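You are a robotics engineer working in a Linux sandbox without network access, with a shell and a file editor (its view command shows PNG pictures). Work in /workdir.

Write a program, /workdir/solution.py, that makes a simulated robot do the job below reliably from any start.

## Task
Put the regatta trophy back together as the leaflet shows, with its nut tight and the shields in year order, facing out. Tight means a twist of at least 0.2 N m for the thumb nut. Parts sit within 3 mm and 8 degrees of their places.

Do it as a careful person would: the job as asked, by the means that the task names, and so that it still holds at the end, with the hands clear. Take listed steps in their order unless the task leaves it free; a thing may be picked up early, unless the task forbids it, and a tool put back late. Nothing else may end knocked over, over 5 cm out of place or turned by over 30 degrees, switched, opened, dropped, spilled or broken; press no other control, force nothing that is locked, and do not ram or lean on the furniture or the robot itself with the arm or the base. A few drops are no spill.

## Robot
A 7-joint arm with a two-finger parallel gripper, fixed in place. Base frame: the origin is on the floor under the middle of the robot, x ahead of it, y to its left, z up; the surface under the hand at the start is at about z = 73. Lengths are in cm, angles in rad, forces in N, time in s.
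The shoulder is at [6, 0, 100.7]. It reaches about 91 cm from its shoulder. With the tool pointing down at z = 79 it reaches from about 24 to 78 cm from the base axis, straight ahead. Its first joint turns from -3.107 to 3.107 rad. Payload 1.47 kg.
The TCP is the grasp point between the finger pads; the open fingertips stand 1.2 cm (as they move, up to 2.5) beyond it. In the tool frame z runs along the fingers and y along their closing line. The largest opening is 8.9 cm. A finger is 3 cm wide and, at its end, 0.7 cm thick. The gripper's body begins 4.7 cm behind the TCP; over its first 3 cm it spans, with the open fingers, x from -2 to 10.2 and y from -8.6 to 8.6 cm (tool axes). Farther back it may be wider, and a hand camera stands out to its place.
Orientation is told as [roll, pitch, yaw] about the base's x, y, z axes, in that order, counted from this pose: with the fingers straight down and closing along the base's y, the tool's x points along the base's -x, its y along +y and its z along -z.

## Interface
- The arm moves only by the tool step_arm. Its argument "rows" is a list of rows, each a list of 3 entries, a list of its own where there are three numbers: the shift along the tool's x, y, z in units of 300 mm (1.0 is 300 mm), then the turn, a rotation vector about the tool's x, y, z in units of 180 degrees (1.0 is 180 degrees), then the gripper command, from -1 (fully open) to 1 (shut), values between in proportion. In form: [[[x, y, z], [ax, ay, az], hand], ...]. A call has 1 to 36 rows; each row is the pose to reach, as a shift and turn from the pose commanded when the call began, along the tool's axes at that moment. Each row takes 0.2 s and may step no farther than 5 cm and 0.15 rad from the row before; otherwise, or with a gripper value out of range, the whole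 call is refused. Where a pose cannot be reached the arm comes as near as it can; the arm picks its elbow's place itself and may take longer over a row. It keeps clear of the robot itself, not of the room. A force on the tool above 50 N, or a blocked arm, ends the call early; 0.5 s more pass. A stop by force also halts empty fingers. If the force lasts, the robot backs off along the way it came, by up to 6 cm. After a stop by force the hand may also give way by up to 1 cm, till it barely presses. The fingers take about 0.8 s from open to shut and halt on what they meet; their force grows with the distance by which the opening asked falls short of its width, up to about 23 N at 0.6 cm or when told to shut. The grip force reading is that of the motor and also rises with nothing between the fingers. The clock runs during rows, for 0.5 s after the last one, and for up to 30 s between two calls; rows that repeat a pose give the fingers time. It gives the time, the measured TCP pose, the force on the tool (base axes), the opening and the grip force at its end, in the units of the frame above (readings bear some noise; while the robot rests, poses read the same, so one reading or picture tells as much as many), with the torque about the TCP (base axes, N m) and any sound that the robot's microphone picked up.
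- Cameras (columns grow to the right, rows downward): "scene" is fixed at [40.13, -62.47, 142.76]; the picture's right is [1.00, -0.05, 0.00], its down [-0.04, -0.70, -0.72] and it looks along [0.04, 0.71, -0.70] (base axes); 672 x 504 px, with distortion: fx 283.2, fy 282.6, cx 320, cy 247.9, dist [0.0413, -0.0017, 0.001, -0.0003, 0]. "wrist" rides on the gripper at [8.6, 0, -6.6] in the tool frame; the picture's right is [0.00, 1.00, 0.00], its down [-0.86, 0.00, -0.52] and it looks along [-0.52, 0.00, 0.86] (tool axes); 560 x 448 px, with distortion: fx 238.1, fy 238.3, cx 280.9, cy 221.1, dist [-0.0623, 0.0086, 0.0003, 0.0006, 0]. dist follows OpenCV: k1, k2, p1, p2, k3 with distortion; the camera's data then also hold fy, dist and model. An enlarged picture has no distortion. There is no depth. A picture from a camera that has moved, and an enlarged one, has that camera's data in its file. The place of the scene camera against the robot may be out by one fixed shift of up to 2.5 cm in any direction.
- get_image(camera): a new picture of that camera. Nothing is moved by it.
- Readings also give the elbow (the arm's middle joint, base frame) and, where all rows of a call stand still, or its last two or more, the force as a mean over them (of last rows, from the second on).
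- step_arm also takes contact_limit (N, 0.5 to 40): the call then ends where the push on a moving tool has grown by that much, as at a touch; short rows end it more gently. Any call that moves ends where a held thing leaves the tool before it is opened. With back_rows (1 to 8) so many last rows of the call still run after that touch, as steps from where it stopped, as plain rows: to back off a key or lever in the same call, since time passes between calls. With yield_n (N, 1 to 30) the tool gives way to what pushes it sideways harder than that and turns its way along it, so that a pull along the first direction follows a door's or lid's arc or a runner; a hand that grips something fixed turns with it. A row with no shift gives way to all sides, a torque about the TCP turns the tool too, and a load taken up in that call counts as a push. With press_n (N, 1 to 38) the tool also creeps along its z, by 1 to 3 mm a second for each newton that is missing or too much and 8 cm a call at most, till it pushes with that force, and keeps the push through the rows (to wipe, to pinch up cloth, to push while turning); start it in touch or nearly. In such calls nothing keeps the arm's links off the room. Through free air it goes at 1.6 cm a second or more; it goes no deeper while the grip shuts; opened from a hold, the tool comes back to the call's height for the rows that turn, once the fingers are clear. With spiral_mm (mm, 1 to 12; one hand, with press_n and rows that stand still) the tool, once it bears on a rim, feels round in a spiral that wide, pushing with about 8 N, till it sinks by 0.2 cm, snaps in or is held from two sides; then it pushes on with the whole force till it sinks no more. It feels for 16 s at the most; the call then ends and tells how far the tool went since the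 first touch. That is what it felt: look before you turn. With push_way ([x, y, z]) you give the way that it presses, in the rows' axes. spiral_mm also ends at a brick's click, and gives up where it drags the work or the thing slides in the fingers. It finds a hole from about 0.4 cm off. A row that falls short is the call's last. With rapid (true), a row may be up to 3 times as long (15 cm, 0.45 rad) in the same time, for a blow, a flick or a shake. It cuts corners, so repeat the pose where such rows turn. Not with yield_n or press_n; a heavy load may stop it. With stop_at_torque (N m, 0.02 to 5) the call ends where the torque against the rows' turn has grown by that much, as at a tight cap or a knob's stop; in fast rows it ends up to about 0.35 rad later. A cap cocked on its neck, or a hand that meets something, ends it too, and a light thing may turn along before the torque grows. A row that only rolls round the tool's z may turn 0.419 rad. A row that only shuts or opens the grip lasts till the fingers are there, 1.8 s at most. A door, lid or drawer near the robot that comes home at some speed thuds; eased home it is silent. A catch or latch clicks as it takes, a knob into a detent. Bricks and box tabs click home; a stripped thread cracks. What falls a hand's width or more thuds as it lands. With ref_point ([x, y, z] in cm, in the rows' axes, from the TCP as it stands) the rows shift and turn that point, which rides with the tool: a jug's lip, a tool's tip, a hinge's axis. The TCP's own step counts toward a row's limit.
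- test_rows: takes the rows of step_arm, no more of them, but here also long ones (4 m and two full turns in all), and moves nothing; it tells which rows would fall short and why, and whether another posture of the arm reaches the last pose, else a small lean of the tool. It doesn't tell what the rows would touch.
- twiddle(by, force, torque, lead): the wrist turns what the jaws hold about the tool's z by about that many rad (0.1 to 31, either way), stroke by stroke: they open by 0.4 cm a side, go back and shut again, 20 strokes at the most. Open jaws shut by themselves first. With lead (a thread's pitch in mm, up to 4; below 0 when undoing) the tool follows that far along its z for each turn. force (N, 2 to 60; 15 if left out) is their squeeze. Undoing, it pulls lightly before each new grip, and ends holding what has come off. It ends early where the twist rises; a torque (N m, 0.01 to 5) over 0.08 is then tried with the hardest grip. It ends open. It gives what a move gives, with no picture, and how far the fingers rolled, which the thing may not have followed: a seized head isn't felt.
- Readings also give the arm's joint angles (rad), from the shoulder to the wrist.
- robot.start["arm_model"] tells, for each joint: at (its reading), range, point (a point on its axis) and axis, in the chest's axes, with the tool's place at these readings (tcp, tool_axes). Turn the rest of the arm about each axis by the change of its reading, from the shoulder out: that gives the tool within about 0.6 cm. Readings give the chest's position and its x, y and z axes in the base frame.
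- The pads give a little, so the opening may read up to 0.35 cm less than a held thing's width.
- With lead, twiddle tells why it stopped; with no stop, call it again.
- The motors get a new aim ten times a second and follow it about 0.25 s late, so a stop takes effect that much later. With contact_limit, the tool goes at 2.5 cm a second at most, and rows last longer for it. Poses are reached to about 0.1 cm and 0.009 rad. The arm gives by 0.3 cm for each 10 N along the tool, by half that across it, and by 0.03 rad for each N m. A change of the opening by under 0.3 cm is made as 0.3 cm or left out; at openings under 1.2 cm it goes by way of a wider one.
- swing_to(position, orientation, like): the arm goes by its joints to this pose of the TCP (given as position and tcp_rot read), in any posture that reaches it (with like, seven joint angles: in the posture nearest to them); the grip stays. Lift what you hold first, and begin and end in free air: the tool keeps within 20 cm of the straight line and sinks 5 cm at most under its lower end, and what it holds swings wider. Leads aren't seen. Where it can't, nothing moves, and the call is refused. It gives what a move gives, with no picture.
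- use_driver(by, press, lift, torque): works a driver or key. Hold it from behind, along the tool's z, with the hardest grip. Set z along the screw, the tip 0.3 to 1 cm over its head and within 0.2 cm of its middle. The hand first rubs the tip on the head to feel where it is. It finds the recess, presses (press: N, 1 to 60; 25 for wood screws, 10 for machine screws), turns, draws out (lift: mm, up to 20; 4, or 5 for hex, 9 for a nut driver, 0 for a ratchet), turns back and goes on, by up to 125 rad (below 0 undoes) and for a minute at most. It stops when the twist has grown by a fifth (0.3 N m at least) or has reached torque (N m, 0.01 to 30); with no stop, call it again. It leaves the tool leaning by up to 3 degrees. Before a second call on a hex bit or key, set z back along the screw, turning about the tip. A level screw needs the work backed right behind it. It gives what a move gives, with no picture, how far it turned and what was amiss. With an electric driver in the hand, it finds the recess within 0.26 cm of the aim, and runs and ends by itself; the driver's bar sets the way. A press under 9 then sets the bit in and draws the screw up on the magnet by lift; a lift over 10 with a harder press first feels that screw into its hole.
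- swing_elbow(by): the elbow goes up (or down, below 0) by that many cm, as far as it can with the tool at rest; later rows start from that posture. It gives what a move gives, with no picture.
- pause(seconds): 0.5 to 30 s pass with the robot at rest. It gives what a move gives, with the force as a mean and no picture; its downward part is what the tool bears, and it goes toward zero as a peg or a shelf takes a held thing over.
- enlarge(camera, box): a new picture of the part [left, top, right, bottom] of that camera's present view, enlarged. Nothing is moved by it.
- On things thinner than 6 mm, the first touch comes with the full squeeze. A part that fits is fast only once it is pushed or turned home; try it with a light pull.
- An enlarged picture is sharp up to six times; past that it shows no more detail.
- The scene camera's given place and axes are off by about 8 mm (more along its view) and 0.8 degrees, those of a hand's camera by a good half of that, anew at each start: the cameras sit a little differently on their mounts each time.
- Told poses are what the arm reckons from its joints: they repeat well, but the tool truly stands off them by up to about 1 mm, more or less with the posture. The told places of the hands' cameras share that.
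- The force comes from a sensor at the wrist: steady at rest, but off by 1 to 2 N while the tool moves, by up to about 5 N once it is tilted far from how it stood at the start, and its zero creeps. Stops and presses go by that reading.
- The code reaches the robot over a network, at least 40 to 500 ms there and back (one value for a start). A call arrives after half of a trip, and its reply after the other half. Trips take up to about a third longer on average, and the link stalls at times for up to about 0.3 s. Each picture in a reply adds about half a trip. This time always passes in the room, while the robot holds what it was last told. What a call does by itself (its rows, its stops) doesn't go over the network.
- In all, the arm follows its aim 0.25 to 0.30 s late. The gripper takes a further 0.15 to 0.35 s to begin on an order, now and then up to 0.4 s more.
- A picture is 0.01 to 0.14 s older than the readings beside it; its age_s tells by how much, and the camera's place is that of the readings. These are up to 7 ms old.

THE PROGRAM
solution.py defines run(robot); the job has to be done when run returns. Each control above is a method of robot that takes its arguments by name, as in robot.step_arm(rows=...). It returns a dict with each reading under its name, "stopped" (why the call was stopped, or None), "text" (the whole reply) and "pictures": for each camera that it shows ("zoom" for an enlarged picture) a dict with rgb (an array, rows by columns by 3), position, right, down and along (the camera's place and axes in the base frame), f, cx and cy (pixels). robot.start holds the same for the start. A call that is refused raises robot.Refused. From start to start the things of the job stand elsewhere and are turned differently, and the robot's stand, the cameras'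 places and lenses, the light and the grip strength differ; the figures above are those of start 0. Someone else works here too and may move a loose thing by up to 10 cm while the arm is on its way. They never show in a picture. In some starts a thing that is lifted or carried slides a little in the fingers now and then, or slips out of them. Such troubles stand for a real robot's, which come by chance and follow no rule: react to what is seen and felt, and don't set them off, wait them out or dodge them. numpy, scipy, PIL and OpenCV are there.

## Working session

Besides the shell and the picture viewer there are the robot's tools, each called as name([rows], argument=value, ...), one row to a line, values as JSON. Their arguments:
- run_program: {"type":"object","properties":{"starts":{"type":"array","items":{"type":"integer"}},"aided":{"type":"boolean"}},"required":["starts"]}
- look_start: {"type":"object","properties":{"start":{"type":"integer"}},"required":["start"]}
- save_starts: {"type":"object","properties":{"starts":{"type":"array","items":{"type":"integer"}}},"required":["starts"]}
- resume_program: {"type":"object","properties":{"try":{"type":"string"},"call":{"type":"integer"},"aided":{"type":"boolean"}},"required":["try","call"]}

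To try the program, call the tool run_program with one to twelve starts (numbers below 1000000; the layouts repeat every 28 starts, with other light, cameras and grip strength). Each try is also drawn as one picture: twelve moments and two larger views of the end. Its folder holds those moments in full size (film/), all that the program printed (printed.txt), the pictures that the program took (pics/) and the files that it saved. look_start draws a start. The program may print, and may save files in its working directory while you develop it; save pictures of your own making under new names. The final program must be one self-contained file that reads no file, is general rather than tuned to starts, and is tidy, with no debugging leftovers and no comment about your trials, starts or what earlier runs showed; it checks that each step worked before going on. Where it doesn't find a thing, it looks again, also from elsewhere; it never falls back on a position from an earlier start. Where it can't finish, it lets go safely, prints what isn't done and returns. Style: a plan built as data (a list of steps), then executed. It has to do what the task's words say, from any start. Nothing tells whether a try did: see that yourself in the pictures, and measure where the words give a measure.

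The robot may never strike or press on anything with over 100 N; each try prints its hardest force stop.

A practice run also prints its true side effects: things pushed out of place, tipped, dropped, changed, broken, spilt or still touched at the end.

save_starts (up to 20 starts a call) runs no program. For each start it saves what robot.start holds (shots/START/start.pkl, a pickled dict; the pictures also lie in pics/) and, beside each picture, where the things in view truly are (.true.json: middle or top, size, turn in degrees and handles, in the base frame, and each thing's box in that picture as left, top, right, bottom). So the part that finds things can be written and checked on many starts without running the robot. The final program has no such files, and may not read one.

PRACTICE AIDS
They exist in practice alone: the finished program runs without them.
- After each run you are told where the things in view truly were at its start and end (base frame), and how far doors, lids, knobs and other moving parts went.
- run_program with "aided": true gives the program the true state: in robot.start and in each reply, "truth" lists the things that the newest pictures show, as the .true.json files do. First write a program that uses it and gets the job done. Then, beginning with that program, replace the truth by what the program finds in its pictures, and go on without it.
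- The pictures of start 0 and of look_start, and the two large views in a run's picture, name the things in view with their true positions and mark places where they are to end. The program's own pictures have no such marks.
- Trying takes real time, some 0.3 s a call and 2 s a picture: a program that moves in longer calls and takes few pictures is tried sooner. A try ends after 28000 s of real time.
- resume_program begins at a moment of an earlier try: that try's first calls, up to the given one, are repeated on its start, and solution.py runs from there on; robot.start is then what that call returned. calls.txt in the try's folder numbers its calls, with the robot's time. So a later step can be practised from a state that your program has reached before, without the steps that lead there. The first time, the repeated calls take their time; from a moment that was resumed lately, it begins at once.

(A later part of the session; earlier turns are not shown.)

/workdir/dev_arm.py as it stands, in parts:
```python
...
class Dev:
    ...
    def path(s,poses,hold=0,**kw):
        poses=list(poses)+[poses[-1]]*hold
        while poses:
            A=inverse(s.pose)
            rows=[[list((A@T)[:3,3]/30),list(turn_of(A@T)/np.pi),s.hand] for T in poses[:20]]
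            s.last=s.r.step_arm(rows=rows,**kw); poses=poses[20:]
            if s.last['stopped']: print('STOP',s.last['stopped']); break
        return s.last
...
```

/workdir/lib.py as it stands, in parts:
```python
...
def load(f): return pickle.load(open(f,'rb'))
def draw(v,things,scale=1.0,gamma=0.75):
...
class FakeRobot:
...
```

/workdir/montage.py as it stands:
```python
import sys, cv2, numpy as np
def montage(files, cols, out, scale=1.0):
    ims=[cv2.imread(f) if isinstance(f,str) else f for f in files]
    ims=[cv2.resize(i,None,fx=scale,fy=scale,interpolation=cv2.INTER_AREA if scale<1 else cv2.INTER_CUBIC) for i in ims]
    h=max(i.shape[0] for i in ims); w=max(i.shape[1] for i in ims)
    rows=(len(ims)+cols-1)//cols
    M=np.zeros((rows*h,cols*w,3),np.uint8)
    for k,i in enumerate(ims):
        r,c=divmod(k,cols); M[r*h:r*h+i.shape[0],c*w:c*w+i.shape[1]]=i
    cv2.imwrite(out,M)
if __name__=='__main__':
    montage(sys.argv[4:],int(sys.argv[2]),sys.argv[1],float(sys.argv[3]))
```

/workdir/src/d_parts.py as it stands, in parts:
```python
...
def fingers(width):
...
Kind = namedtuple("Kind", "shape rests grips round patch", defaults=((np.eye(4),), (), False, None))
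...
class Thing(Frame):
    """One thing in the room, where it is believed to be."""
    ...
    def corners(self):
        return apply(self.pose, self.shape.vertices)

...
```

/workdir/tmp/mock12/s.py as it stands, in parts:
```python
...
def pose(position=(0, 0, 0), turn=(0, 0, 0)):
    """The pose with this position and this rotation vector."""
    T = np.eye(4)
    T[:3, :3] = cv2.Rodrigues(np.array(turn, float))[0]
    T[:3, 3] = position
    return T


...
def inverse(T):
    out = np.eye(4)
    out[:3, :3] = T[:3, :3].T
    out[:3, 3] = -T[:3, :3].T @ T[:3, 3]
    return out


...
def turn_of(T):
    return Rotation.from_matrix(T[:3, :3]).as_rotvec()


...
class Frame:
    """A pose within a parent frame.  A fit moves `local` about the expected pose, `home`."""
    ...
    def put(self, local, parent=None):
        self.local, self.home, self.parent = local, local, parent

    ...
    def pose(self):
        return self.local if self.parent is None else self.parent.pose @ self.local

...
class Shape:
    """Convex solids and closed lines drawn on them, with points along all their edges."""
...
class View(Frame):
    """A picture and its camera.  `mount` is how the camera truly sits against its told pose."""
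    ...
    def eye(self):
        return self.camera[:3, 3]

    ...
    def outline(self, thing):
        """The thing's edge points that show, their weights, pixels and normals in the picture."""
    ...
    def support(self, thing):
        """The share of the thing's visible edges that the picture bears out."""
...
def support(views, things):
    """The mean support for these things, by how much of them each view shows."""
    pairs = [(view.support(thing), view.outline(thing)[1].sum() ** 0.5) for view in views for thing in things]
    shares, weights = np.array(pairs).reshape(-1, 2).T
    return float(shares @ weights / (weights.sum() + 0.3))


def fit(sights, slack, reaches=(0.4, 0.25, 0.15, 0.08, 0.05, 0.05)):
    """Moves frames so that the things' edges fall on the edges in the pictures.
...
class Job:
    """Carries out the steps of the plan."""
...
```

View /workdir/tmp/v.png

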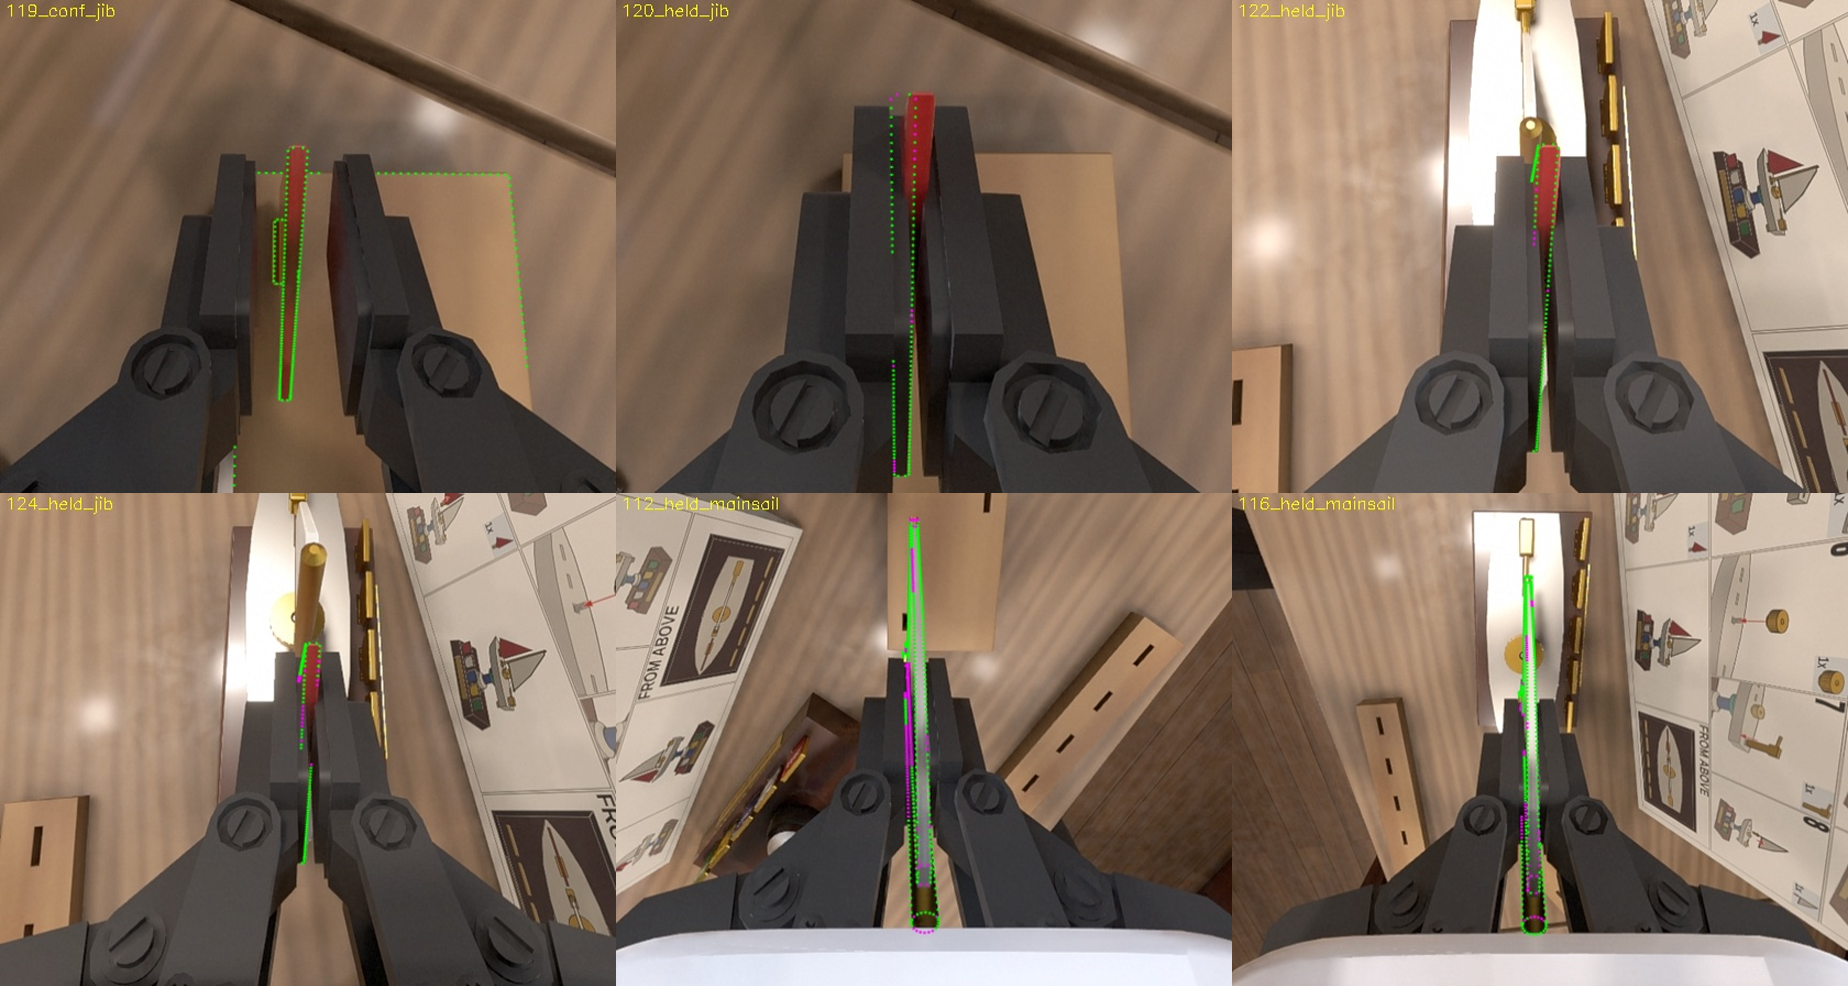

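```bash
cd /workdir && grep -h calibrated runs/017_start*/printed.txt; grep -h "held" runs/017_start10/printed.txt | cut -c1-150 | awk 'NR%3==1'; cat >> lib.py <<'EOF'
def restore(f):
    """job and views from a logged moment"""
    d=load(f); s=int(f.split('_start')[1].split('/')[0]); job=Job(FakeRobot(s)); job.eye.mount.put(d['mount']); job.arm.hand.put(d['hand']); job.arm.width=d['width']; job.arm.angles=d['angles']
    job.hold.put(d['hold'][0],job.arm.hand); job.hold.local=d['hold'][1]; job.arm.load_width=d['load_width']; job.scout.calibrated=True
    for n,(home,local,par) in d['things'].items():
        t=job.things[n]; t.put(home,None if par is None else job.hold if par=='hold' else job.things[par]); t.local=local
        if par=='hold': job.arm.load=t
    job.arm.things[:]=[job.things[n] for n in d['known']]
    job.scout.furniture.put(np.eye(4),job.things['leaflet']); job.arm.bounds[1:]=[job.scout.furniture]
    views=[View(p,job.eye.mount,[(fingers(w),h)],job.arm.things) for p,h,w,_ in d['views']]
    for v,x in zip(views,d['views']): v.truth=x[3]
    return job,views
def moment(run,s,n): return restore(glob.glob(f'/workdir/runs/{run:03d}_start{s}/{n:03d}_*.pkl')[0])
EOF
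python - <<'EOF'
from lib import *
ims=[]
for s,n in ((10,119),(10,120),(10,17),(9,150),(0,17),(4,22)):
    try: job,vs=moment(17,s,n)
    except Exception as e: print(e); continue
    v=vs[-1]; sh,T=v.hand[0]; t=Thing('f',Kind(sh),T); v.hand=[]; v.things=[]
    ims.append(draw(v,[t],1.1))
montage(ims,3,'tmp/v.png')
EOF
```

```text
  calibrated None [0.22 0.16 0.7 ] [0.1 0.2 0.2] c 48
  calibrated None [-0.48  0.24  0.32] [-0.4  0.4 -0.2] c 49
  calibrated None [-0.1   0.15 -0.55] [ 0.4  0.4 -0.1] c 48
  calibrated None [-0.05  0.01  0.32] [-0.   0.  -0.1] c 48
  calibrated None [ 0.07 -0.3   0.32] [0.  0.1 0.3] c 48
  calibrated None [-0.24 -0.26  0.13] [-0.3 -0.   0. ] c 48
  016_held_blue c 76 [0.88] [-0.08  0.13 -0.04] [-0.6  0.3 -2.3] w0.39 true-off [ 0.3  0.  -0.1]
    step_arm c 88 [64.75, -23.03, 80.28] [-0.1, 0.2, 0.7] w 0.39 spiral stopped in row 3: it sank and bears again, or is held from two sides;  
  028_held_white c 115 [0.86] [-0.1  -0.06 -0.04] [ 0.3 -0.3  0.5] w0.39 true-off [ 0.1  0.1 -0.2]
  034_held_red c 140 [0.76] [-0.06 -0.   -0.03] [ 0.  -0.6  0.2] w0.39 true-off [ 0.1  0.1 -0.1]
  042_held_yellow c 167 [0.79] [-0.05 -0.07 -0.03] [ 0.3 -0.1 -0.4] w0.39 home [-0.05  0.17 -0.07] [ 0.6 -0.8 -2.3] true-off [-0.1  0.2 -0.1]
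  050_held_green c 194 [0.8] [-0.06 -0.05 -0.04] [ 0.2 -0.2 -0. ] w0.39 home [ 0.04  0.13 -0.11] [ 0.4  1.  -2.8] true-off [-0.   0.1 -0.1]
  056_held_round c 218 [0.92] [-0.01 -0.03 -0.01] [-0.1 -0.2  0.3] w5.51 true-off [ 0.1  0.1 -0.2]
  064_held_bell c 246 [0.94] [0.17 0.22 0.15] [0.6 0.1 1.8] w4.32 true-off [ 0.1  0.2 -0.2]
  072_held_column c 274 [0.88] [ 0.01  0.05 -0.04] [-0.1  0.   0.1] w2.47 true-off [ 0.1  0.1 -0.1]
  080_held_sea c 300 [0.9] [0.03 0.04 0.03] [-0.7  0.1 -0.1] w4.84 true-off [ 0.   0.1 -0.1]
  088_held_hull c 326 [0.85] [-0.   -0.06 -0.03] [ 0.2 -0.1  0.3] w5.51 true-off [ 0.1  0.1 -0.1]
  096_held_thumb c 353 [0.88] [ 0.1   0.07 -0.  ] [-0.2  0.1  0.2] w2.6 true-off [ 0.   0.1 -0.2]
  104_held_rudder c 381 [0.86] [-0.05  0.06  0.11] [-0.1  0.2  0.8] w0.99 true-off [0.1 0.  0.2]
  112_held_mainsail c 407 [0.72] [0. 0. 0.] [0. 0. 0.] w0.52 home [0.15 0.11 0.26] [-0.  -1.   0.6] true-off [ 0.2 -0.   0.2]
  120_held_jib c 432 [0.75] [0. 0. 0.] [0. 0. 0.] w0.29 home [-0.51  0.    0.45] [-0.1 -5.  -1.1] true-off [ 0.3 -0.2  0.6]
```

View /workdir/tmp/v.png

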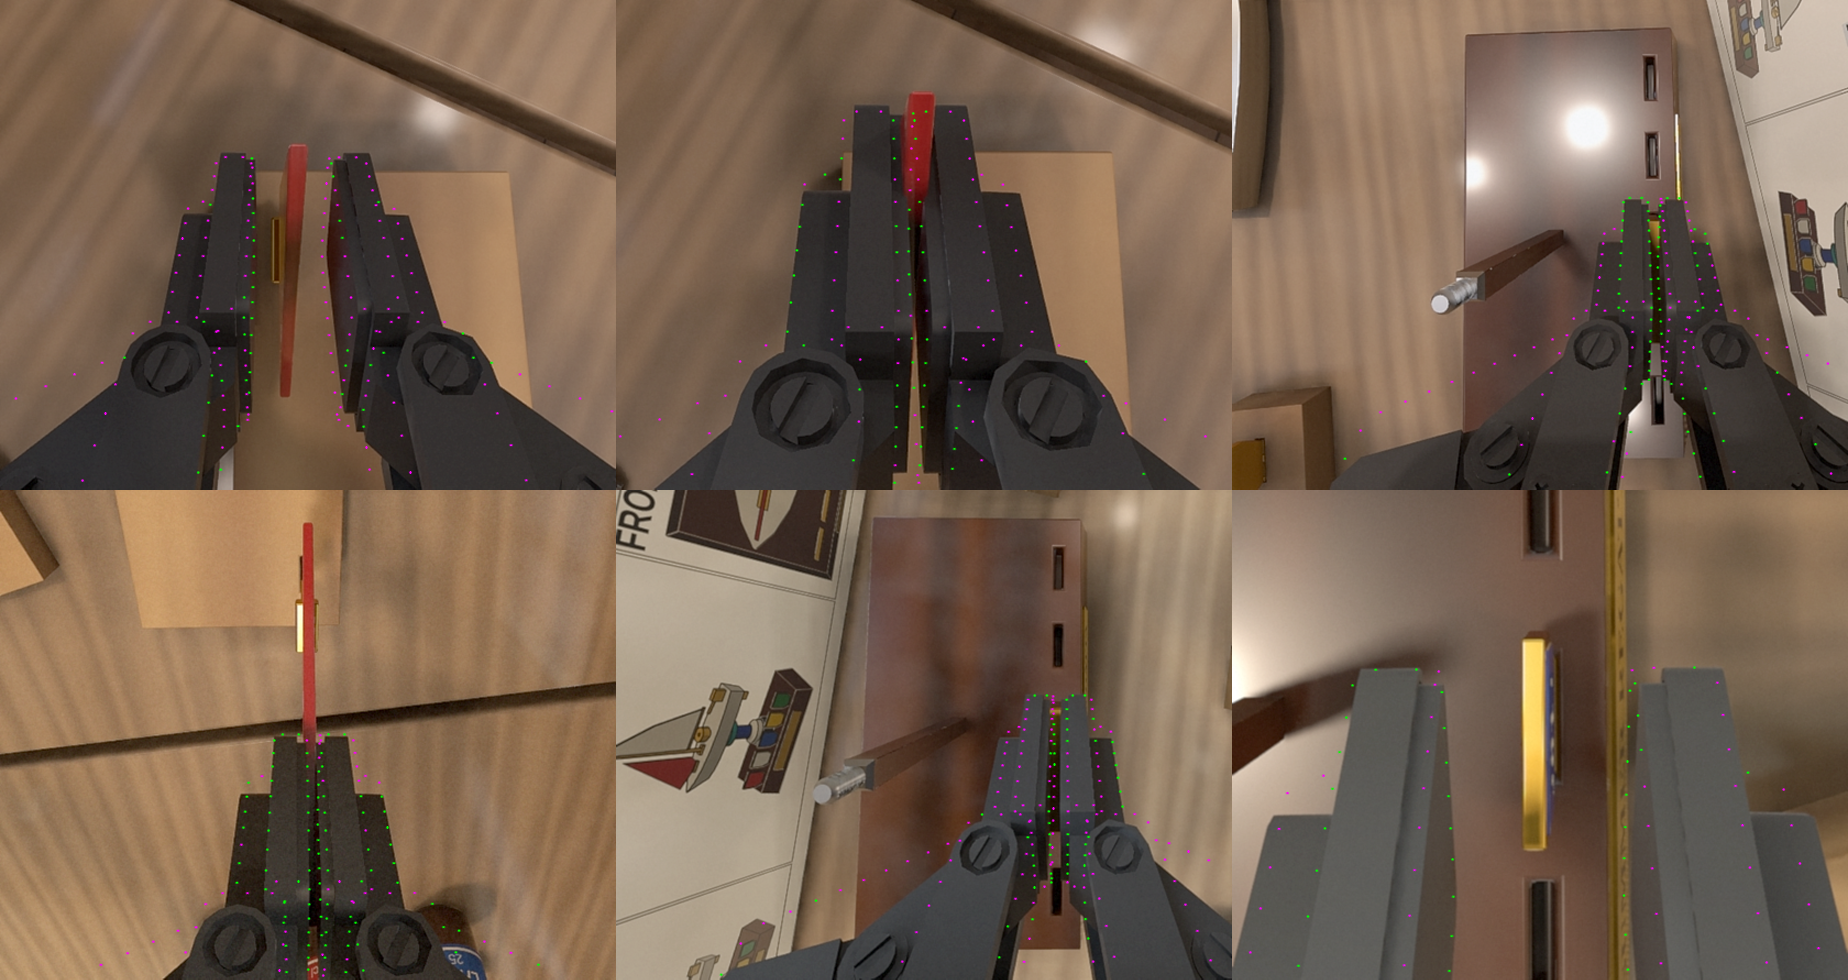

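```bash
cd /workdir && cat > t10.py <<'EOF'
from lib import *
run=int(sys.argv[1])
for d in sorted(glob.glob(f'runs/{run:03d}_start*')):
    s=int(d.split('_start')[1])
    for f in sorted(glob.glob(d+'/*_held_*.pkl')):
        job,vs=restore(f); p=job.arm.load
        if p.kind.round or p.name=='hull': continue
        tr=[x for x in vs[0].truth or [] if p.name.split()[-1] in x['name']]
        if not tr: continue
        x=min(tr,key=lambda x:np.linalg.norm(np.array(x['centre'])-p.middle)); R=job.arm.hand.pose[:3,:3]
        fitted=(np.array(x['centre'])-p.middle)@R; tf=np.degrees(np.arccos(min(1,p.pose[2,2])))
        h=job.hold.local; job.hold.local=np.eye(4); nominal=(np.array(x['centre'])-p.middle)@R; tn=np.degrees(np.arccos(min(1,p.pose[2,2])))
        if abs(x['tilt']-tn)>2.5 or abs(x['tilt']-tf)>2.5 or np.linalg.norm(fitted-nominal)>0.25: print(s,os.path.basename(f),'true tilt',x['tilt'],'nominal',round(tn),nominal.round(2),'fitted',round(tf),fitted.round(2),h[:3,3].round(2),np.degrees(turn_of(h)).round(1))
print(x)
EOF
python t10.py 17; python - <<'EOF'
import glob
from montage import montage
d='runs/017_start9/'
fs=[glob.glob(d+f'{n:03d}_*.jpg')[0] for n in (24,26,28,30,32,36)]
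montage(fs,3,'tmp/v.png',1.1)
EOF
```

```text
0 111_held_mainsail.pkl true tilt 2 nominal 2 [ 0.26 -0.02 -0.16] fitted 9 [-0.51  0.11  0.34] [ 0.02 -0.13 -0.15] [ 0.3 11.1  0.2]
0 113_held_mainsail.pkl true tilt 10 nominal 11 [ 0.25  0.01 -0.12] fitted 12 [ 0.12  0.17 -0.66] [ 0.21 -0.11  0.51] [ 0.8 -1.1  0.8]
0 115_held_mainsail.pkl true tilt 3 nominal 2 [ 0.23 -0.02 -0.16] fitted 1 [ 0.08  0.16 -0.68] [ 0.22 -0.14  0.49] [ 0.9 -1.   1. ]
10 016_held_blue.pkl true tilt 0 nominal 1 [-0.24 -0.04 -0.  ] fitted 2 [-0.08 -0.25  0.04] [-0.17  0.13 -0.05] [-0.6 -0.  -2.3]
10 020_held_blue.pkl true tilt 1 nominal 1 [-0.22  0.02 -0.02] fitted 1 [-0.1  -0.19  0.05] [-0.1   0.13 -0.07] [-0.8 -0.6 -2. ]
10 112_held_mainsail.pkl true tilt 2 nominal 0 [ 0.24 -0.02  0.12] fitted 1 [ 0.17 -0.14 -0.15] [0.15 0.11 0.26] [-0.  -1.   0.6]
10 114_held_mainsail.pkl true tilt 0 nominal 2 [0.33 0.08 0.18] fitted 2 [ 0.26 -0.   -0.11] [0.12 0.03 0.28] [-0.6 -0.6  0.3]
10 116_held_mainsail.pkl true tilt 2 nominal 1 [0.32 0.14 0.21] fitted 1 [ 0.25  0.03 -0.07] [0.12 0.04 0.27] [-0.9 -0.8  0.1]
10 120_held_jib.pkl true tilt 0 nominal 0 [-0.04 -0.06 -0.02] fitted 5 [ 0.67 -0.13 -0.2 ] [-0.51  0.    0.45] [-0.1 -5.  -1.1]
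10 122_held_jib.pkl true tilt 5 nominal 4 [ 0.    0.   -0.03] fitted 1 [ 0.75  0.02 -0.18] [-0.55  0.    0.43] [-0.  -5.1  0.3]
10 124_held_jib.pkl true tilt 5 nominal 5 [ 0.01  0.05 -0.05] fitted 0 [ 0.74  0.01 -0.2 ] [-0.53  0.05  0.42] [-0.2 -5.   0.4]
4 106_held_rudder.pkl true tilt 0 nominal 2 [ 0.17 -0.08  0.04] fitted 3 [ 0.22 -0.09  0.03] [0.01 0.04 0.03] [ 0.2 -0.8  0.6]
9 026_held_white.pkl true tilt 1 nominal 0 [-0.05  0.01  0.54] fitted 11 [ 0.4   0.01 -0.09] [ 0.02 -0.    0.68] [ -0.1 -10.9  -0.1]
9 028_held_white.pkl true tilt 11 nominal 11 [-0.06 -0.04  0.53] fitted 1 [ 0.36 -0.03 -0.14] [ 0.03 -0.02  0.71] [ -0.2 -10.5  -0.1]
9 030_held_white.pkl true tilt 10 nominal 10 [-0.14  0.03  0.9 ] fitted 0 [ 0.28 -0.03  0.24] [0.04 0.06 0.71] [ -0.1 -10.8  -0.6]
9 032_held_white.pkl true tilt 10 nominal 10 [-0.08  0.04  0.9 ] fitted 0 [ 0.32 -0.07  0.23] [0.06 0.12 0.71] [  0.2 -10.9  -1.2]
9 134_held_rudder.pkl true tilt 0 nominal 1 [-0.11 -0.02  0.14] fitted 0 [ 0.1   0.04 -0.09] [-0.1  -0.05  0.19] [ 0.1 -1.5  0.1]
{'name': 'jib sail', 'centre': [25.8, 51.4, 92.8], 'size': [5.9, 0.8, 12.2], 'yaw': -49.0, 'tilt': 2, 'foot_top_z': [86.6, 99.0]}
```

View /workdir/tmp/v.png

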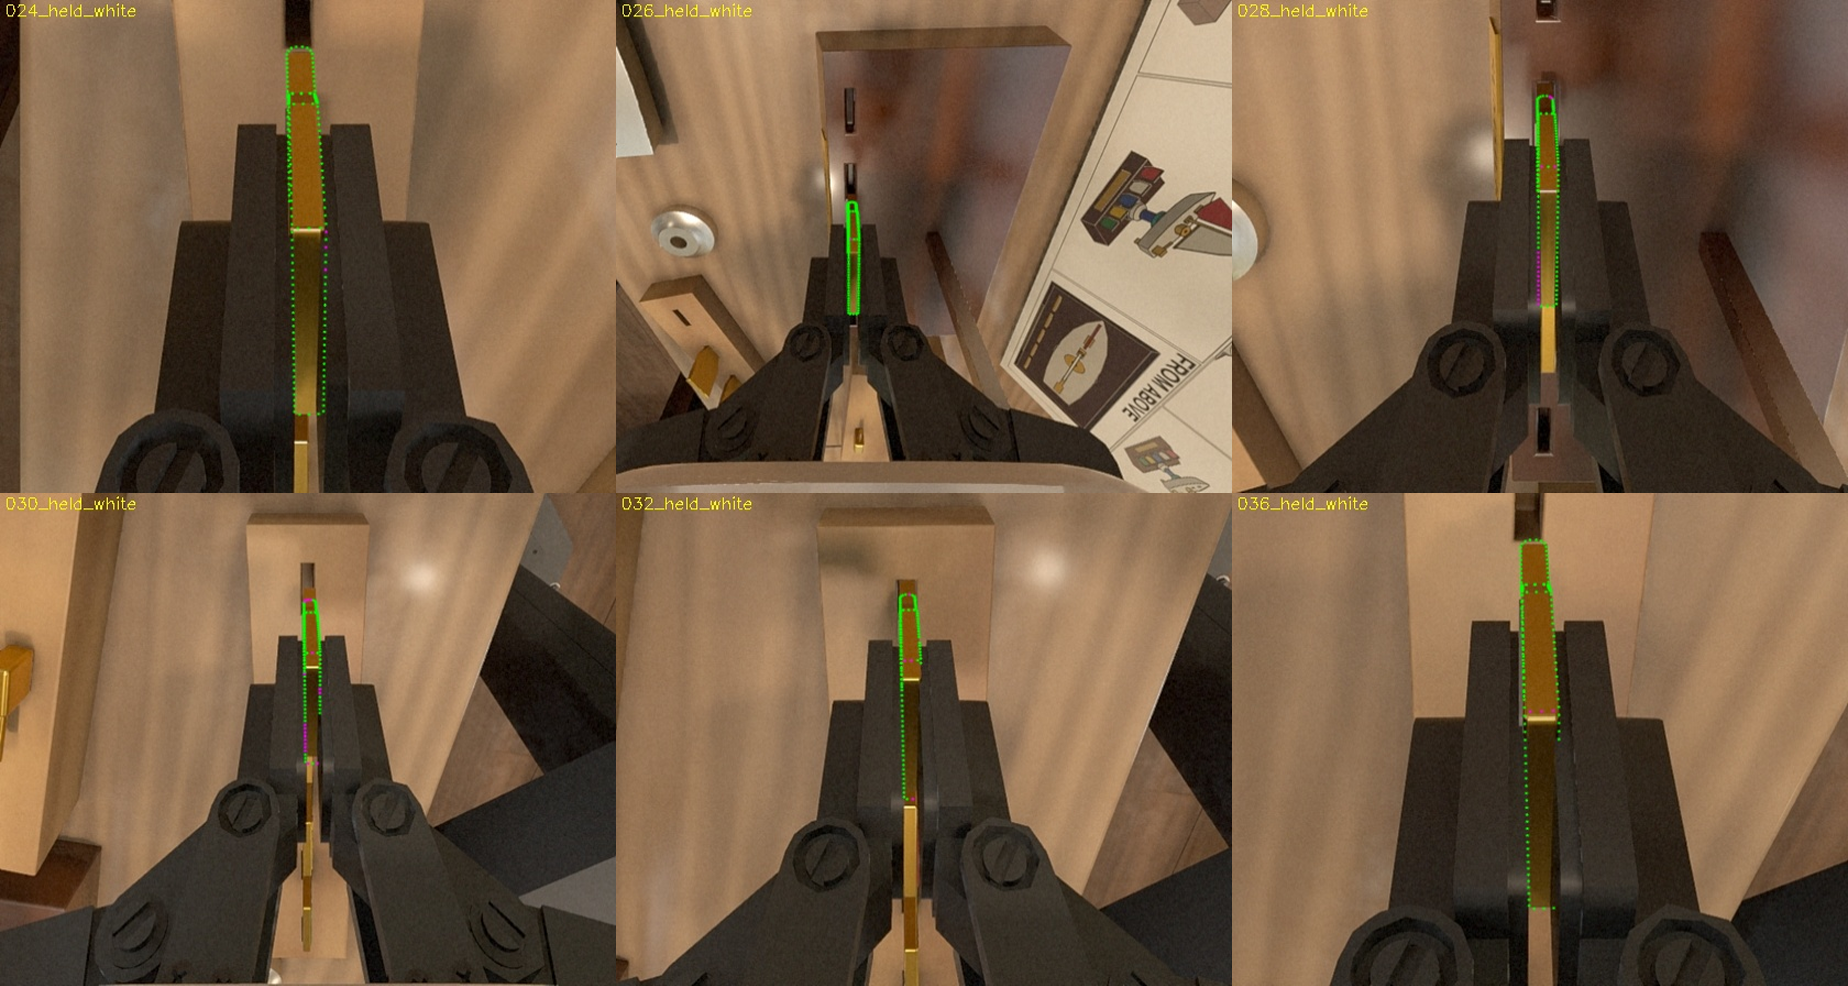

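```bash
cd /workdir && cat > t11.py <<'EOF'
from lib import *
def pads(width):
    return Shape(fingers(width).corners[:4],spacing=0.15)
for d in sorted(glob.glob('runs/017_start*')):
    out=[]
    for f in sorted(glob.glob(d+'/*_conf_*.pkl'))[:60:3]:
        job,vs=restore(f); v=vs[-1]; w=load(f)['views'][-1][2]; T=v.hand[0][1]
        hand=Frame(T); t=Thing('f',Kind(pads(w)),np.eye(4),hand); v.things=[]
        if v.outline(t)[1].sum()<60: continue
        fit([(v,t)],{t:(0.1,0.3,0.1,0.002,0.002,0.002)},(0.25,0.15,0.1,0.08,0.05,0.05))
        out.append((w,*t.local[:3,3],v.support(t)))
    out=np.array(out); print(d,'y',out[:,2].round(2),'w',out[:,0],'med',np.median(out,0).round(2))
EOF
python t11.py
```

```text
runs/017_start0 y [-0.13 -0.09  0.05 -0.11 -0.13 -0.1  -0.1  -0.11 -0.04 -0.09 -0.03 -0.06 -0.    0.09 -0.08  0.04  0.   -0.04 -0.08] w [1.8 1.7 0.4 1.7 0.4 1.7 1.7 0.4 7.2 5.3 5.9 5.6 2.6 6.3 5.  6.8 6.9 2.6 2.3] med [ 2.6   0.02 -0.08 -0.1   0.63]
runs/017_start10 y [ 0.07 -0.06 -0.01  0.04  0.01  0.06 -0.01  0.02  0.04  0.06  0.07  0.04 -0.03  0.03 -0.01  0.05  0.05  0.09] w [1.7 1.7 0.4 1.7 0.4 1.7 1.7 0.4 7.2 5.5 6.  2.5 6.3 4.8 6.8 6.9 2.6 2.3] med [ 2.4   0.05  0.04 -0.13  0.64]
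runs/017_start12 y [ 0.    0.06  0.07 -0.02  0.06  0.06  0.08  0.06  0.03  0.02  0.05  0.15  0.11  0.04  0.01  0.06  0.07  0.02  0.08] w [1.7 1.7 0.4 1.7 0.4 1.7 1.7 0.4 7.2 5.5 5.9 5.6 2.6 6.3 4.8 6.8 6.9 3.8 2.5] med [ 2.6  -0.03  0.06 -0.1   0.59]
runs/017_start13 y [-0.05] w [1.8] med [ 1.8  -0.03 -0.05 -0.1   0.69]
runs/017_start4 y [ 0.05  0.05  0.03  0.02  0.02  0.05  0.04  0.    0.04  0.03  0.03  0.05  0.03 -0.04  0.02  0.02  0.05] w [1.8 1.7 0.4 1.7 0.4 1.7 1.7 0.4 7.1 5.8 5.9 4.  5.  6.8 5.6 4.1 4.2] med [ 4.   -0.02  0.03 -0.07  0.62]
runs/017_start9 y [ 0.05  0.03  0.    0.12  0.05 -0.01 -0.02  0.02  0.08 -0.02 -0.04 -0.   -0.04 -0.01 -0.05  0.03  0.   -0.03 -0.03] w [1.8 1.7 0.4 0.4 1.7 1.7 0.4 1.7 0.4 1.7 1.7 5.6 6.  4.4 4.  3.9 4.9 6.8 5.5] med [ 1.7   0.01 -0.   -0.08  0.64]
```

```bash
cd /workdir && python - <<'EOF'
from lib import *
ims=[]
def pads(width):
    return Shape(fingers(width).corners[:4],spacing=0.1)
for s,n in ((4,18),(0,15)):
    f=[x for x in sorted(glob.glob(f'runs/017_start{s}/*_conf_blue.pkl'))][1]
    job,vs=restore(f); v=vs[-1]; w=load(f)['views'][-1][2]; T=v.hand[0][1]; t=Thing('f',Kind(pads(w)),np.eye(4),Frame(T)); v.things=[]
    fit([(v,t)],{t:(0.1,0.3,0.1,0.002,0.002,0.002)},(0.25,0.15,0.1,0.08,0.05,0.05)); print(w,t.local[:3,3])
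    ims.append(draw(v,[t],1.7,0.5))
montage(ims,2,'tmp/v.png')
EOF
```

```text
1.8 [-0.053  0.049 -0.054]
1.8 [ 0.024 -0.118 -0.184]
```

View /workdir/tmp/v.png

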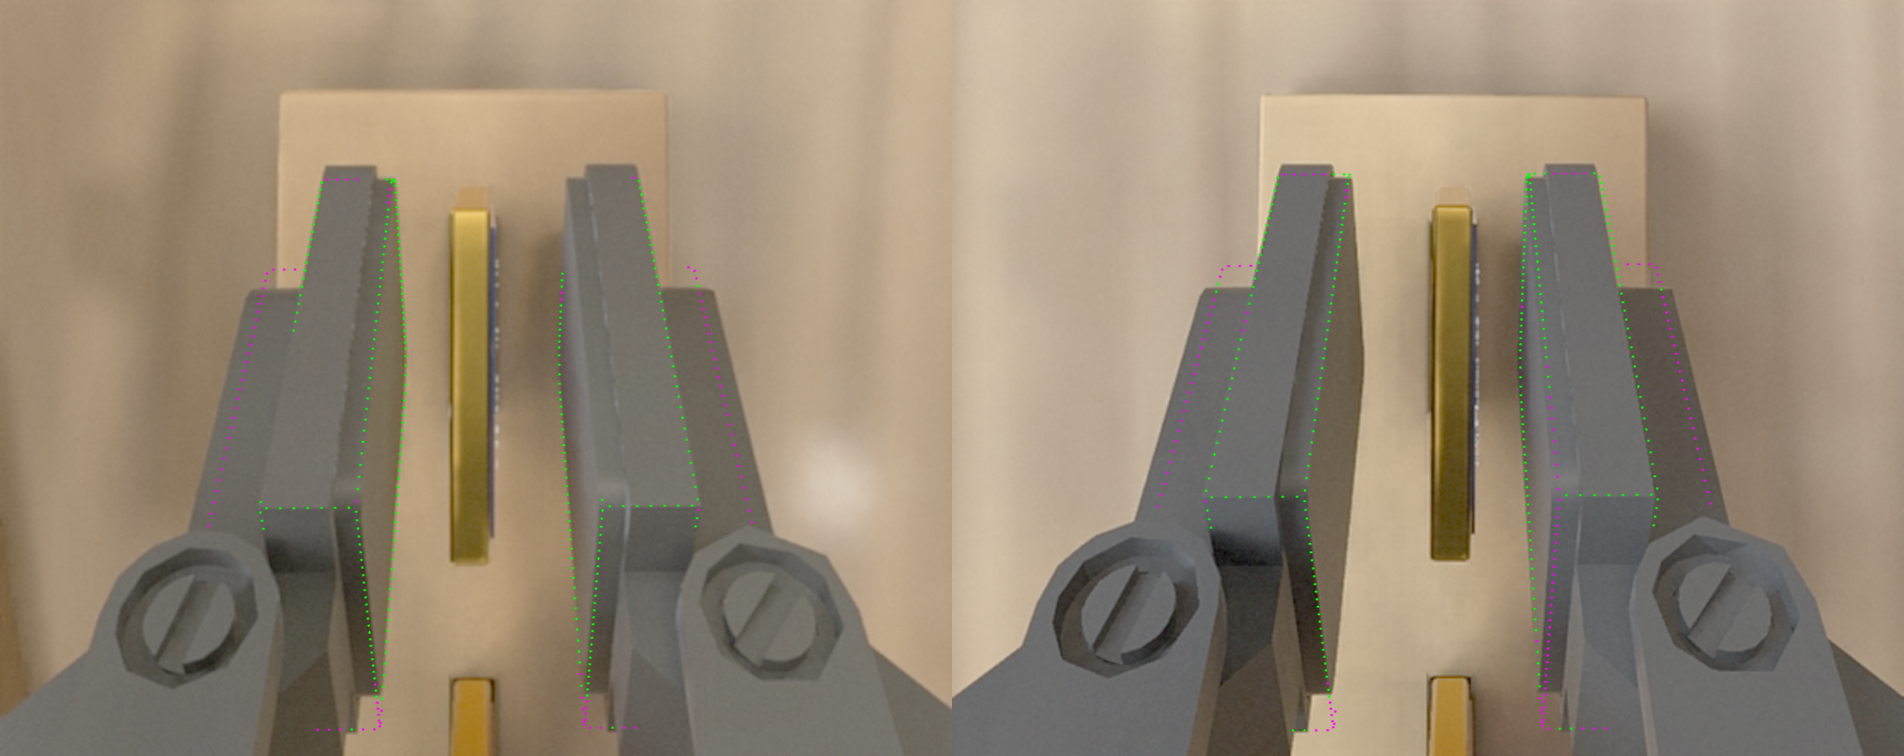

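```bash
cd /workdir && cat > t11.py <<'EOF'
from lib import *
def pads(width):
    return Shape(fingers(width).corners[:2],spacing=0.15)
def bias_of(d):
    out=[]
    for f in sorted(glob.glob(d+'/*_conf_*.pkl')):
        w=load(f)['views'][-1][2] if load(f)['views'] else 0
        if not 1.6<w<1.9: continue
        job,vs=restore(f); v=vs[-1]; T=v.hand[0][1]
        t=Thing('f',Kind(pads(w)),np.eye(4),Frame(T)); v.things=[]
        if v.outline(t)[1].sum()<60: continue
        fit([(v,t)],{t:(0.1,0.3,0.1,0.002,0.002,0.002)},(0.2,0.15,0.1,0.08,0.05,0.05))
        out.append((w,*t.local[:3,3],v.support(t)))
    return np.array(out)
if __name__=='__main__':
  for d in sorted(glob.glob('runs/017_start*')):
    out=bias_of(d); print(d,'y',out[:,2].round(2),'med',np.median(out,0).round(2))
EOF
python t11.py
```

```text
runs/017_start0 y [-0.13 -0.14 -0.09  0.07  0.05  0.08 -0.11 -0.14 -0.14 -0.09 -0.1  -0.1  -0.08 -0.1  -0.11] med [ 1.7  -0.03 -0.1  -0.1   0.89]
runs/017_start10 y [ 0.02  0.07 -0.06  0.05  0.03 -0.    0.04  0.02 -0.02  0.06  0.06 -0.01  0.07  0.04  0.01] med [ 1.7   0.05  0.03 -0.13  0.88]
runs/017_start12 y [ 0.03  0.    0.06  0.    0.03  0.08 -0.02 -0.01  0.05  0.04  0.06  0.08  0.04  0.06  0.11] med [ 1.7  -0.04  0.04 -0.14  0.88]
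runs/017_start13 y [-0.05 -0.05] med [ 1.8  -0.02 -0.05 -0.1   0.82]
runs/017_start4 y [0.03 0.05 0.05 0.02 0.01 0.02 0.01 0.05 0.02 0.05 0.04 0.04 0.03 0.05] med [ 1.7   0.04  0.04 -0.09  0.85]
runs/017_start9 y [ 0.06  0.05  0.03 -0.03 -0.01  0.01  0.08  0.05 -0.01 -0.04 -0.04 -0.03  0.02  0.03  0.05 -0.04 -0.01 -0.04] med [ 1.7   0.04 -0.   -0.11  0.88]
```

```bash
cd /workdir && python - <<'EOF'
from t11 import *
for s in (0,10,9):
    d=f'runs/017_start{s}'
    for f in sorted(glob.glob(d+'/*_conf_*.pkl'))[:70]:
        w=load(f)['views'][-1][2] if load(f)['views'] else 0
        if not 1.6<w<1.9: continue
        job,vs=restore(f); v=vs[-1]; T=v.hand[0][1]
        D=T@job.eye.on_tool; D=inverse(T)@v.local@inverse(job.eye.on_tool) if s==0 else inverse(T)@v.local
        t=Thing('f',Kind(pads(w)),np.eye(4),Frame(T)); v.things=[]
        fit([(v,t)],{t:(0.1,0.3,0.1,0.002,0.002,0.002)},(0.2,0.15,0.1,0.08,0.05,0.05))
        print(s,os.path.basename(f),w,D[:3,3].round(3),np.degrees(turn_of(D)).round(2),'fingers',t.local[:3,3].round(2),v.focal[0].round(),round(v.support(t),2))
print(load(f)['views'][-1][0].keys(), {k:v for k,v in load(f)['views'][-1][0].items() if k!='rgb'})
EOF
```

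```text
0 013_conf_blue.pkl 1.8 [ 0.166 -0.161  0.041] [-0.05  0.17 -0.04] fingers [-0.03 -0.13 -0.14] 902.0 0.79
0 014_conf_blue.pkl 1.8 [ 0.152 -0.164  0.027] [-0.09  0.1  -0.03] fingers [-0.03 -0.14 -0.06] 618.0 0.73
0 020_conf_blue.pkl 1.7 [ 0.163 -0.118  0.045] [-0.09  0.1  -0.03] fingers [ 0.07 -0.09 -0.19] 974.0 0.82
0 021_conf_white.pkl 1.7 [ 0.067  0.047 -0.017] [-0.05  0.02  0.01] fingers [-0.03  0.07 -0.13] 805.0 0.89
0 022_conf_white.pkl 1.7 [ 0.063  0.032 -0.015] [-0.06 -0.04  0.03] fingers [-0.01  0.05 -0.13] 513.0 0.8
0 028_conf_white.pkl 1.7 [ 0.033  0.046 -0.039] [-0.02 -0.06  0.03] fingers [-0.08  0.08 -0.15] 793.0 0.91
0 029_conf_red.pkl 1.7 [ 0.06  -0.142 -0.007] [-0.07  0.13  0.02] fingers [-0.04 -0.11 -0.1 ] 805.0 0.89
0 030_conf_red.pkl 1.7 [ 0.047 -0.176  0.006] [-0.05  0.18  0.02] fingers [-0.04 -0.14 -0.03] 519.0 0.75
0 036_conf_red.pkl 1.7 [ 0.041 -0.171  0.009] [-0.05  0.18 -0.11] fingers [-0.05 -0.14 -0.09] 805.0 0.94
0 037_conf_yellow.pkl 1.7 [ 0.066 -0.119  0.007] [-0.02  0.11  0.03] fingers [-0.03 -0.09 -0.08] 805.0 0.9
0 038_conf_yellow.pkl 1.7 [ 0.056 -0.126  0.012] [-0.    0.15  0.02] fingers [-0.03 -0.1  -0.1 ] 522.0 0.78
0 044_conf_yellow.pkl 1.7 [ 0.082 -0.129  0.016] [-0.11  0.21  0.03] fingers [-0.01 -0.1  -0.08] 793.0 0.89
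0 045_conf_green.pkl 1.7 [ 0.051 -0.113 -0.009] [-0.12  0.07  0.05] fingers [-0.04 -0.08 -0.1 ] 812.0 0.9
0 046_conf_green.pkl 1.7 [ 0.042 -0.132 -0.007] [-0.09  0.14  0.  ] fingers [-0.05 -0.1  -0.09] 516.0 0.77
0 052_conf_green.pkl 1.7 [ 0.043 -0.141  0.017] [-0.09  0.08 -0.04] fingers [-0.05 -0.11 -0.09] 890.0 0.91
10 014_conf_blue.pkl 1.7 [ 8.789  0.018 -6.721] [-24.42 -24.56  87.6 ] fingers [ 0.07  0.02 -0.12] 793.0 0.88
10 015_conf_blue.pkl 1.7 [ 8.814  0.055 -6.691] [-24.47 -24.49  87.6 ] fingers [ 0.08  0.07 -0.09] 550.0 0.79
10 021_conf_blue.pkl 1.7 [ 8.711 -0.088 -6.811] [-24.33 -24.35  87.53] fingers [ 0.06 -0.06 -0.22] 866.0 0.79
10 022_conf_white.pkl 1.7 [ 8.728  0.053 -6.787] [-24.35 -24.51  87.57] fingers [ 0.06  0.05 -0.09] 775.0 0.91
10 023_conf_white.pkl 1.7 [ 8.69  0.03 -6.79] [-24.36 -24.48  87.57] fingers [ 0.05  0.03 -0.14] 518.0 0.82
10 029_conf_white.pkl 1.7 [ 8.577 -0.035 -6.793] [-24.44 -24.24  87.66] fingers [-0.08 -0.   -0.26] 782.0 0.9
10 030_conf_red.pkl 1.7 [ 8.714  0.028 -6.79 ] [-24.42 -24.5   87.53] fingers [ 0.04  0.04 -0.11] 782.0 0.89
10 031_conf_red.pkl 1.7 [ 8.704  0.023 -6.807] [-24.33 -24.49  87.59] fingers [ 0.06  0.02 -0.13] 517.0 0.81
10 037_conf_red.pkl 1.7 [ 8.545 -0.044 -6.773] [-24.44 -24.32  87.65] fingers [-0.12 -0.02 -0.25] 770.0 0.94
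10 038_conf_yellow.pkl 1.7 [ 8.73   0.061 -6.791] [-24.35 -24.54  87.56] fingers [ 0.05  0.06 -0.07] 775.0 0.89
10 039_conf_yellow.pkl 1.7 [ 8.73   0.055 -6.78 ] [-24.39 -24.52  87.54] fingers [ 0.07  0.06 -0.14] 511.0 0.8
10 045_conf_yellow.pkl 1.7 [ 8.58  -0.025 -6.784] [-24.37 -24.34  87.64] fingers [-0.07 -0.01 -0.21] 775.0 0.88
10 046_conf_green.pkl 1.7 [ 8.705  0.067 -6.774] [-24.38 -24.53  87.52] fingers [ 0.02  0.07 -0.06] 776.0 0.9
10 047_conf_green.pkl 1.7 [ 8.703  0.025 -6.804] [-24.44 -24.51  87.49] fingers [ 0.05  0.04 -0.15] 511.0 0.81
10 053_conf_green.pkl 1.7 [ 8.575 -0.012 -6.801] [-24.38 -24.28  87.6 ] fingers [-0.09  0.01 -0.02] 769.0 0.84
9 014_conf_blue.pkl 1.8 [ 8.68   0.027 -6.801] [-24.4  -24.37  87.6 ] fingers [-0.13  0.06 -0.14] 904.0 0.91
9 015_conf_blue.pkl 1.8 [ 8.687  0.025 -6.822] [-24.45 -24.32  87.65] fingers [-0.09  0.05  0.  ] 625.0 0.82
9 021_conf_blue.pkl 1.7 [ 8.7    0.023 -6.786] [-24.41 -24.4   87.67] fingers [ 0.04  0.03 -0.23] 1031.0 0.86
9 022_conf_white.pkl 1.7 [ 8.723 -0.044 -6.778] [-24.47 -24.4   87.59] fingers [ 0.06 -0.03 -0.11] 817.0 0.9
9 023_conf_white.pkl 1.7 [ 8.727 -0.025 -6.769] [-24.48 -24.43  87.61] fingers [ 0.08 -0.01 -0.11] 543.0 0.83
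9 033_conf_white.pkl 1.7 [ 8.615  0.001 -6.806] [-24.38 -24.37  87.66] fingers [-0.06  0.01 -0.27] 938.0 0.96
9 034_conf_white.pkl 1.7 [ 8.576  0.053 -6.767] [-24.42 -24.34  87.55] fingers [-0.07  0.08 -0.08] 806.0 0.92
9 035_conf_white.pkl 1.7 [ 8.594  0.035 -6.82 ] [-24.38 -24.35  87.59] fingers [-0.04  0.05 -0.04] 537.0 0.79
9 041_conf_white.pkl 1.7 [ 8.714 -0.021 -6.799] [-24.47 -24.41  87.65] fingers [ 0.04 -0.01 -0.11] 949.0 0.89
9 042_conf_red.pkl 1.7 [ 8.678 -0.04  -6.785] [-24.33 -24.41  87.61] fingers [ 0.03 -0.04 -0.11] 813.0 0.9
9 043_conf_red.pkl 1.7 [ 8.698 -0.053 -6.821] [-24.39 -24.39  87.59] fingers [ 0.05 -0.04 -0.13] 543.0 0.84
9 049_conf_red.pkl 1.7 [ 8.712 -0.045 -6.786] [-24.46 -24.42  87.61] fingers [ 0.05 -0.03 -0.11] 845.0 0.87
9 050_conf_yellow.pkl 1.7 [ 8.556  0.012 -6.8  ] [-24.34 -24.44  87.54] fingers [-0.12  0.02 -0.27] 813.0 0.94
9 051_conf_yellow.pkl 1.7 [ 8.554  0.037 -6.774] [-24.35 -24.46  87.59] fingers [-0.07  0.03 -0.  ] 540.0 0.82
9 057_conf_yellow.pkl 1.7 [ 8.55   0.041 -6.783] [-24.4  -24.37  87.65] fingers [-0.12  0.05 -0.26] 832.0 0.84
9 058_conf_green.pkl 1.7 [ 8.715 -0.045 -6.756] [-24.43 -24.44  87.64] fingers [ 0.06 -0.04 -0.08] 819.0 0.91
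9 059_conf_green.pkl 1.7 [ 8.714 -0.019 -6.797] [-24.41 -24.43  87.63] fingers [ 0.07 -0.01 -0.11] 537.0 0.83
9 065_conf_green.pkl 1.7 [ 8.713 -0.053 -6.768] [-24.4  -24.41  87.56] fingers [ 0.06 -0.04 -0.09] 813.0 0.9
dict_keys(['position', 'right', 'down', 'along', 'f', 'cx', 'cy', 'age_s', 'rgb']) {'position': array([ 6.23, 55.43, 87.26]), 'right': array([ 0.704, -0.71 ,  0.   ]), 'down': array([-0.609, -0.604,  0.515]), 'along': array([-0.365, -0.363, -0.857]), 'f': 1109.3, 'cx': 260.7, 'cy': 164.2, 'age_s': 0.052}
```

```bash
cd /workdir && cat > t11.py <<'EOF'
from lib import *
def pads(width): return Shape(fingers(width).corners[:2],spacing=0.15)
def offs(views,w,on_tool):
    t=Thing('f',Kind(pads(w)))
    for v in views: v.put(on_tool); v.hand=v.things=()
    fit([(v,t) for v in views],{t:(0.1,0.3,0.1,0.002,0.002,0.002)},(0.3,0.2,0.15,0.1,0.08,0.05,0.05))
    return t.local[:3,3],support(views,[t])
def nominal(d):
    f=sorted(glob.glob(d+'/*_rank_hull.pkl'))[0]; job,vs=restore(f); on=inverse(vs[0].hand[0][1])@vs[0].local
    return on,vs
if __name__=='__main__':
  for d in sorted(glob.glob('runs/017_start*')):
    on,vs=nominal(d); print(d,'sweep',*offs(vs,8.9,on)); out=[]
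    for f in sorted(glob.glob(d+'/*_conf_*.pkl')):
        w=load(f)['views'][-1][2] if load(f)['views'] else 0
        if 1.6<w<1.9: out.append(offs(restore(f)[1][-1:],w,on)[0][1])
    print('    ',np.round(out,2))
EOF
python t11.py
```

```text
runs/017_start0 sweep [ 0.17  -0.063 -0.141] 0.5264859602785106
     [-0.07 -0.08 -0.07 -0.07 -0.08 -0.07 -0.07 -0.07 -0.07 -0.07 -0.08 -0.07 -0.07 -0.08 -0.07]
runs/017_start10 sweep [ 0.159  0.037 -0.141] 0.5271494022035479
     [0.11 0.11 0.1  0.1  0.1  0.1  0.1  0.1  0.1  0.1  0.1  0.1  0.1  0.1  0.1 ]
runs/017_start12 sweep [ 0.185 -0.004 -0.179] 0.5599549024256143
     [0.07 0.06 0.06 0.06 0.06 0.06 0.06 0.06 0.06 0.06 0.06 0.06 0.06 0.06 0.06]
runs/017_start13 sweep [ 0.202 -0.079 -0.135] 0.5906318448014453
     [-0.07 -0.07  0.  ]
runs/017_start4 sweep [ 0.087 -0.012 -0.138] 0.5407332174689442
     [0.05 0.04 0.05 0.05 0.05 0.   0.05 0.05 0.05 0.05 0.05 0.05 0.05 0.05 0.05]
runs/017_start9 sweep [ 0.095 -0.062 -0.13 ] 0.555671995263679
     [-0.02 -0.03 -0.03 -0.03 -0.03 -0.03 -0.03 -0.03 -0.03 -0.03 -0.03 -0.03 -0.03 -0.03 -0.03 -0.03 -0.03 -0.03]
```

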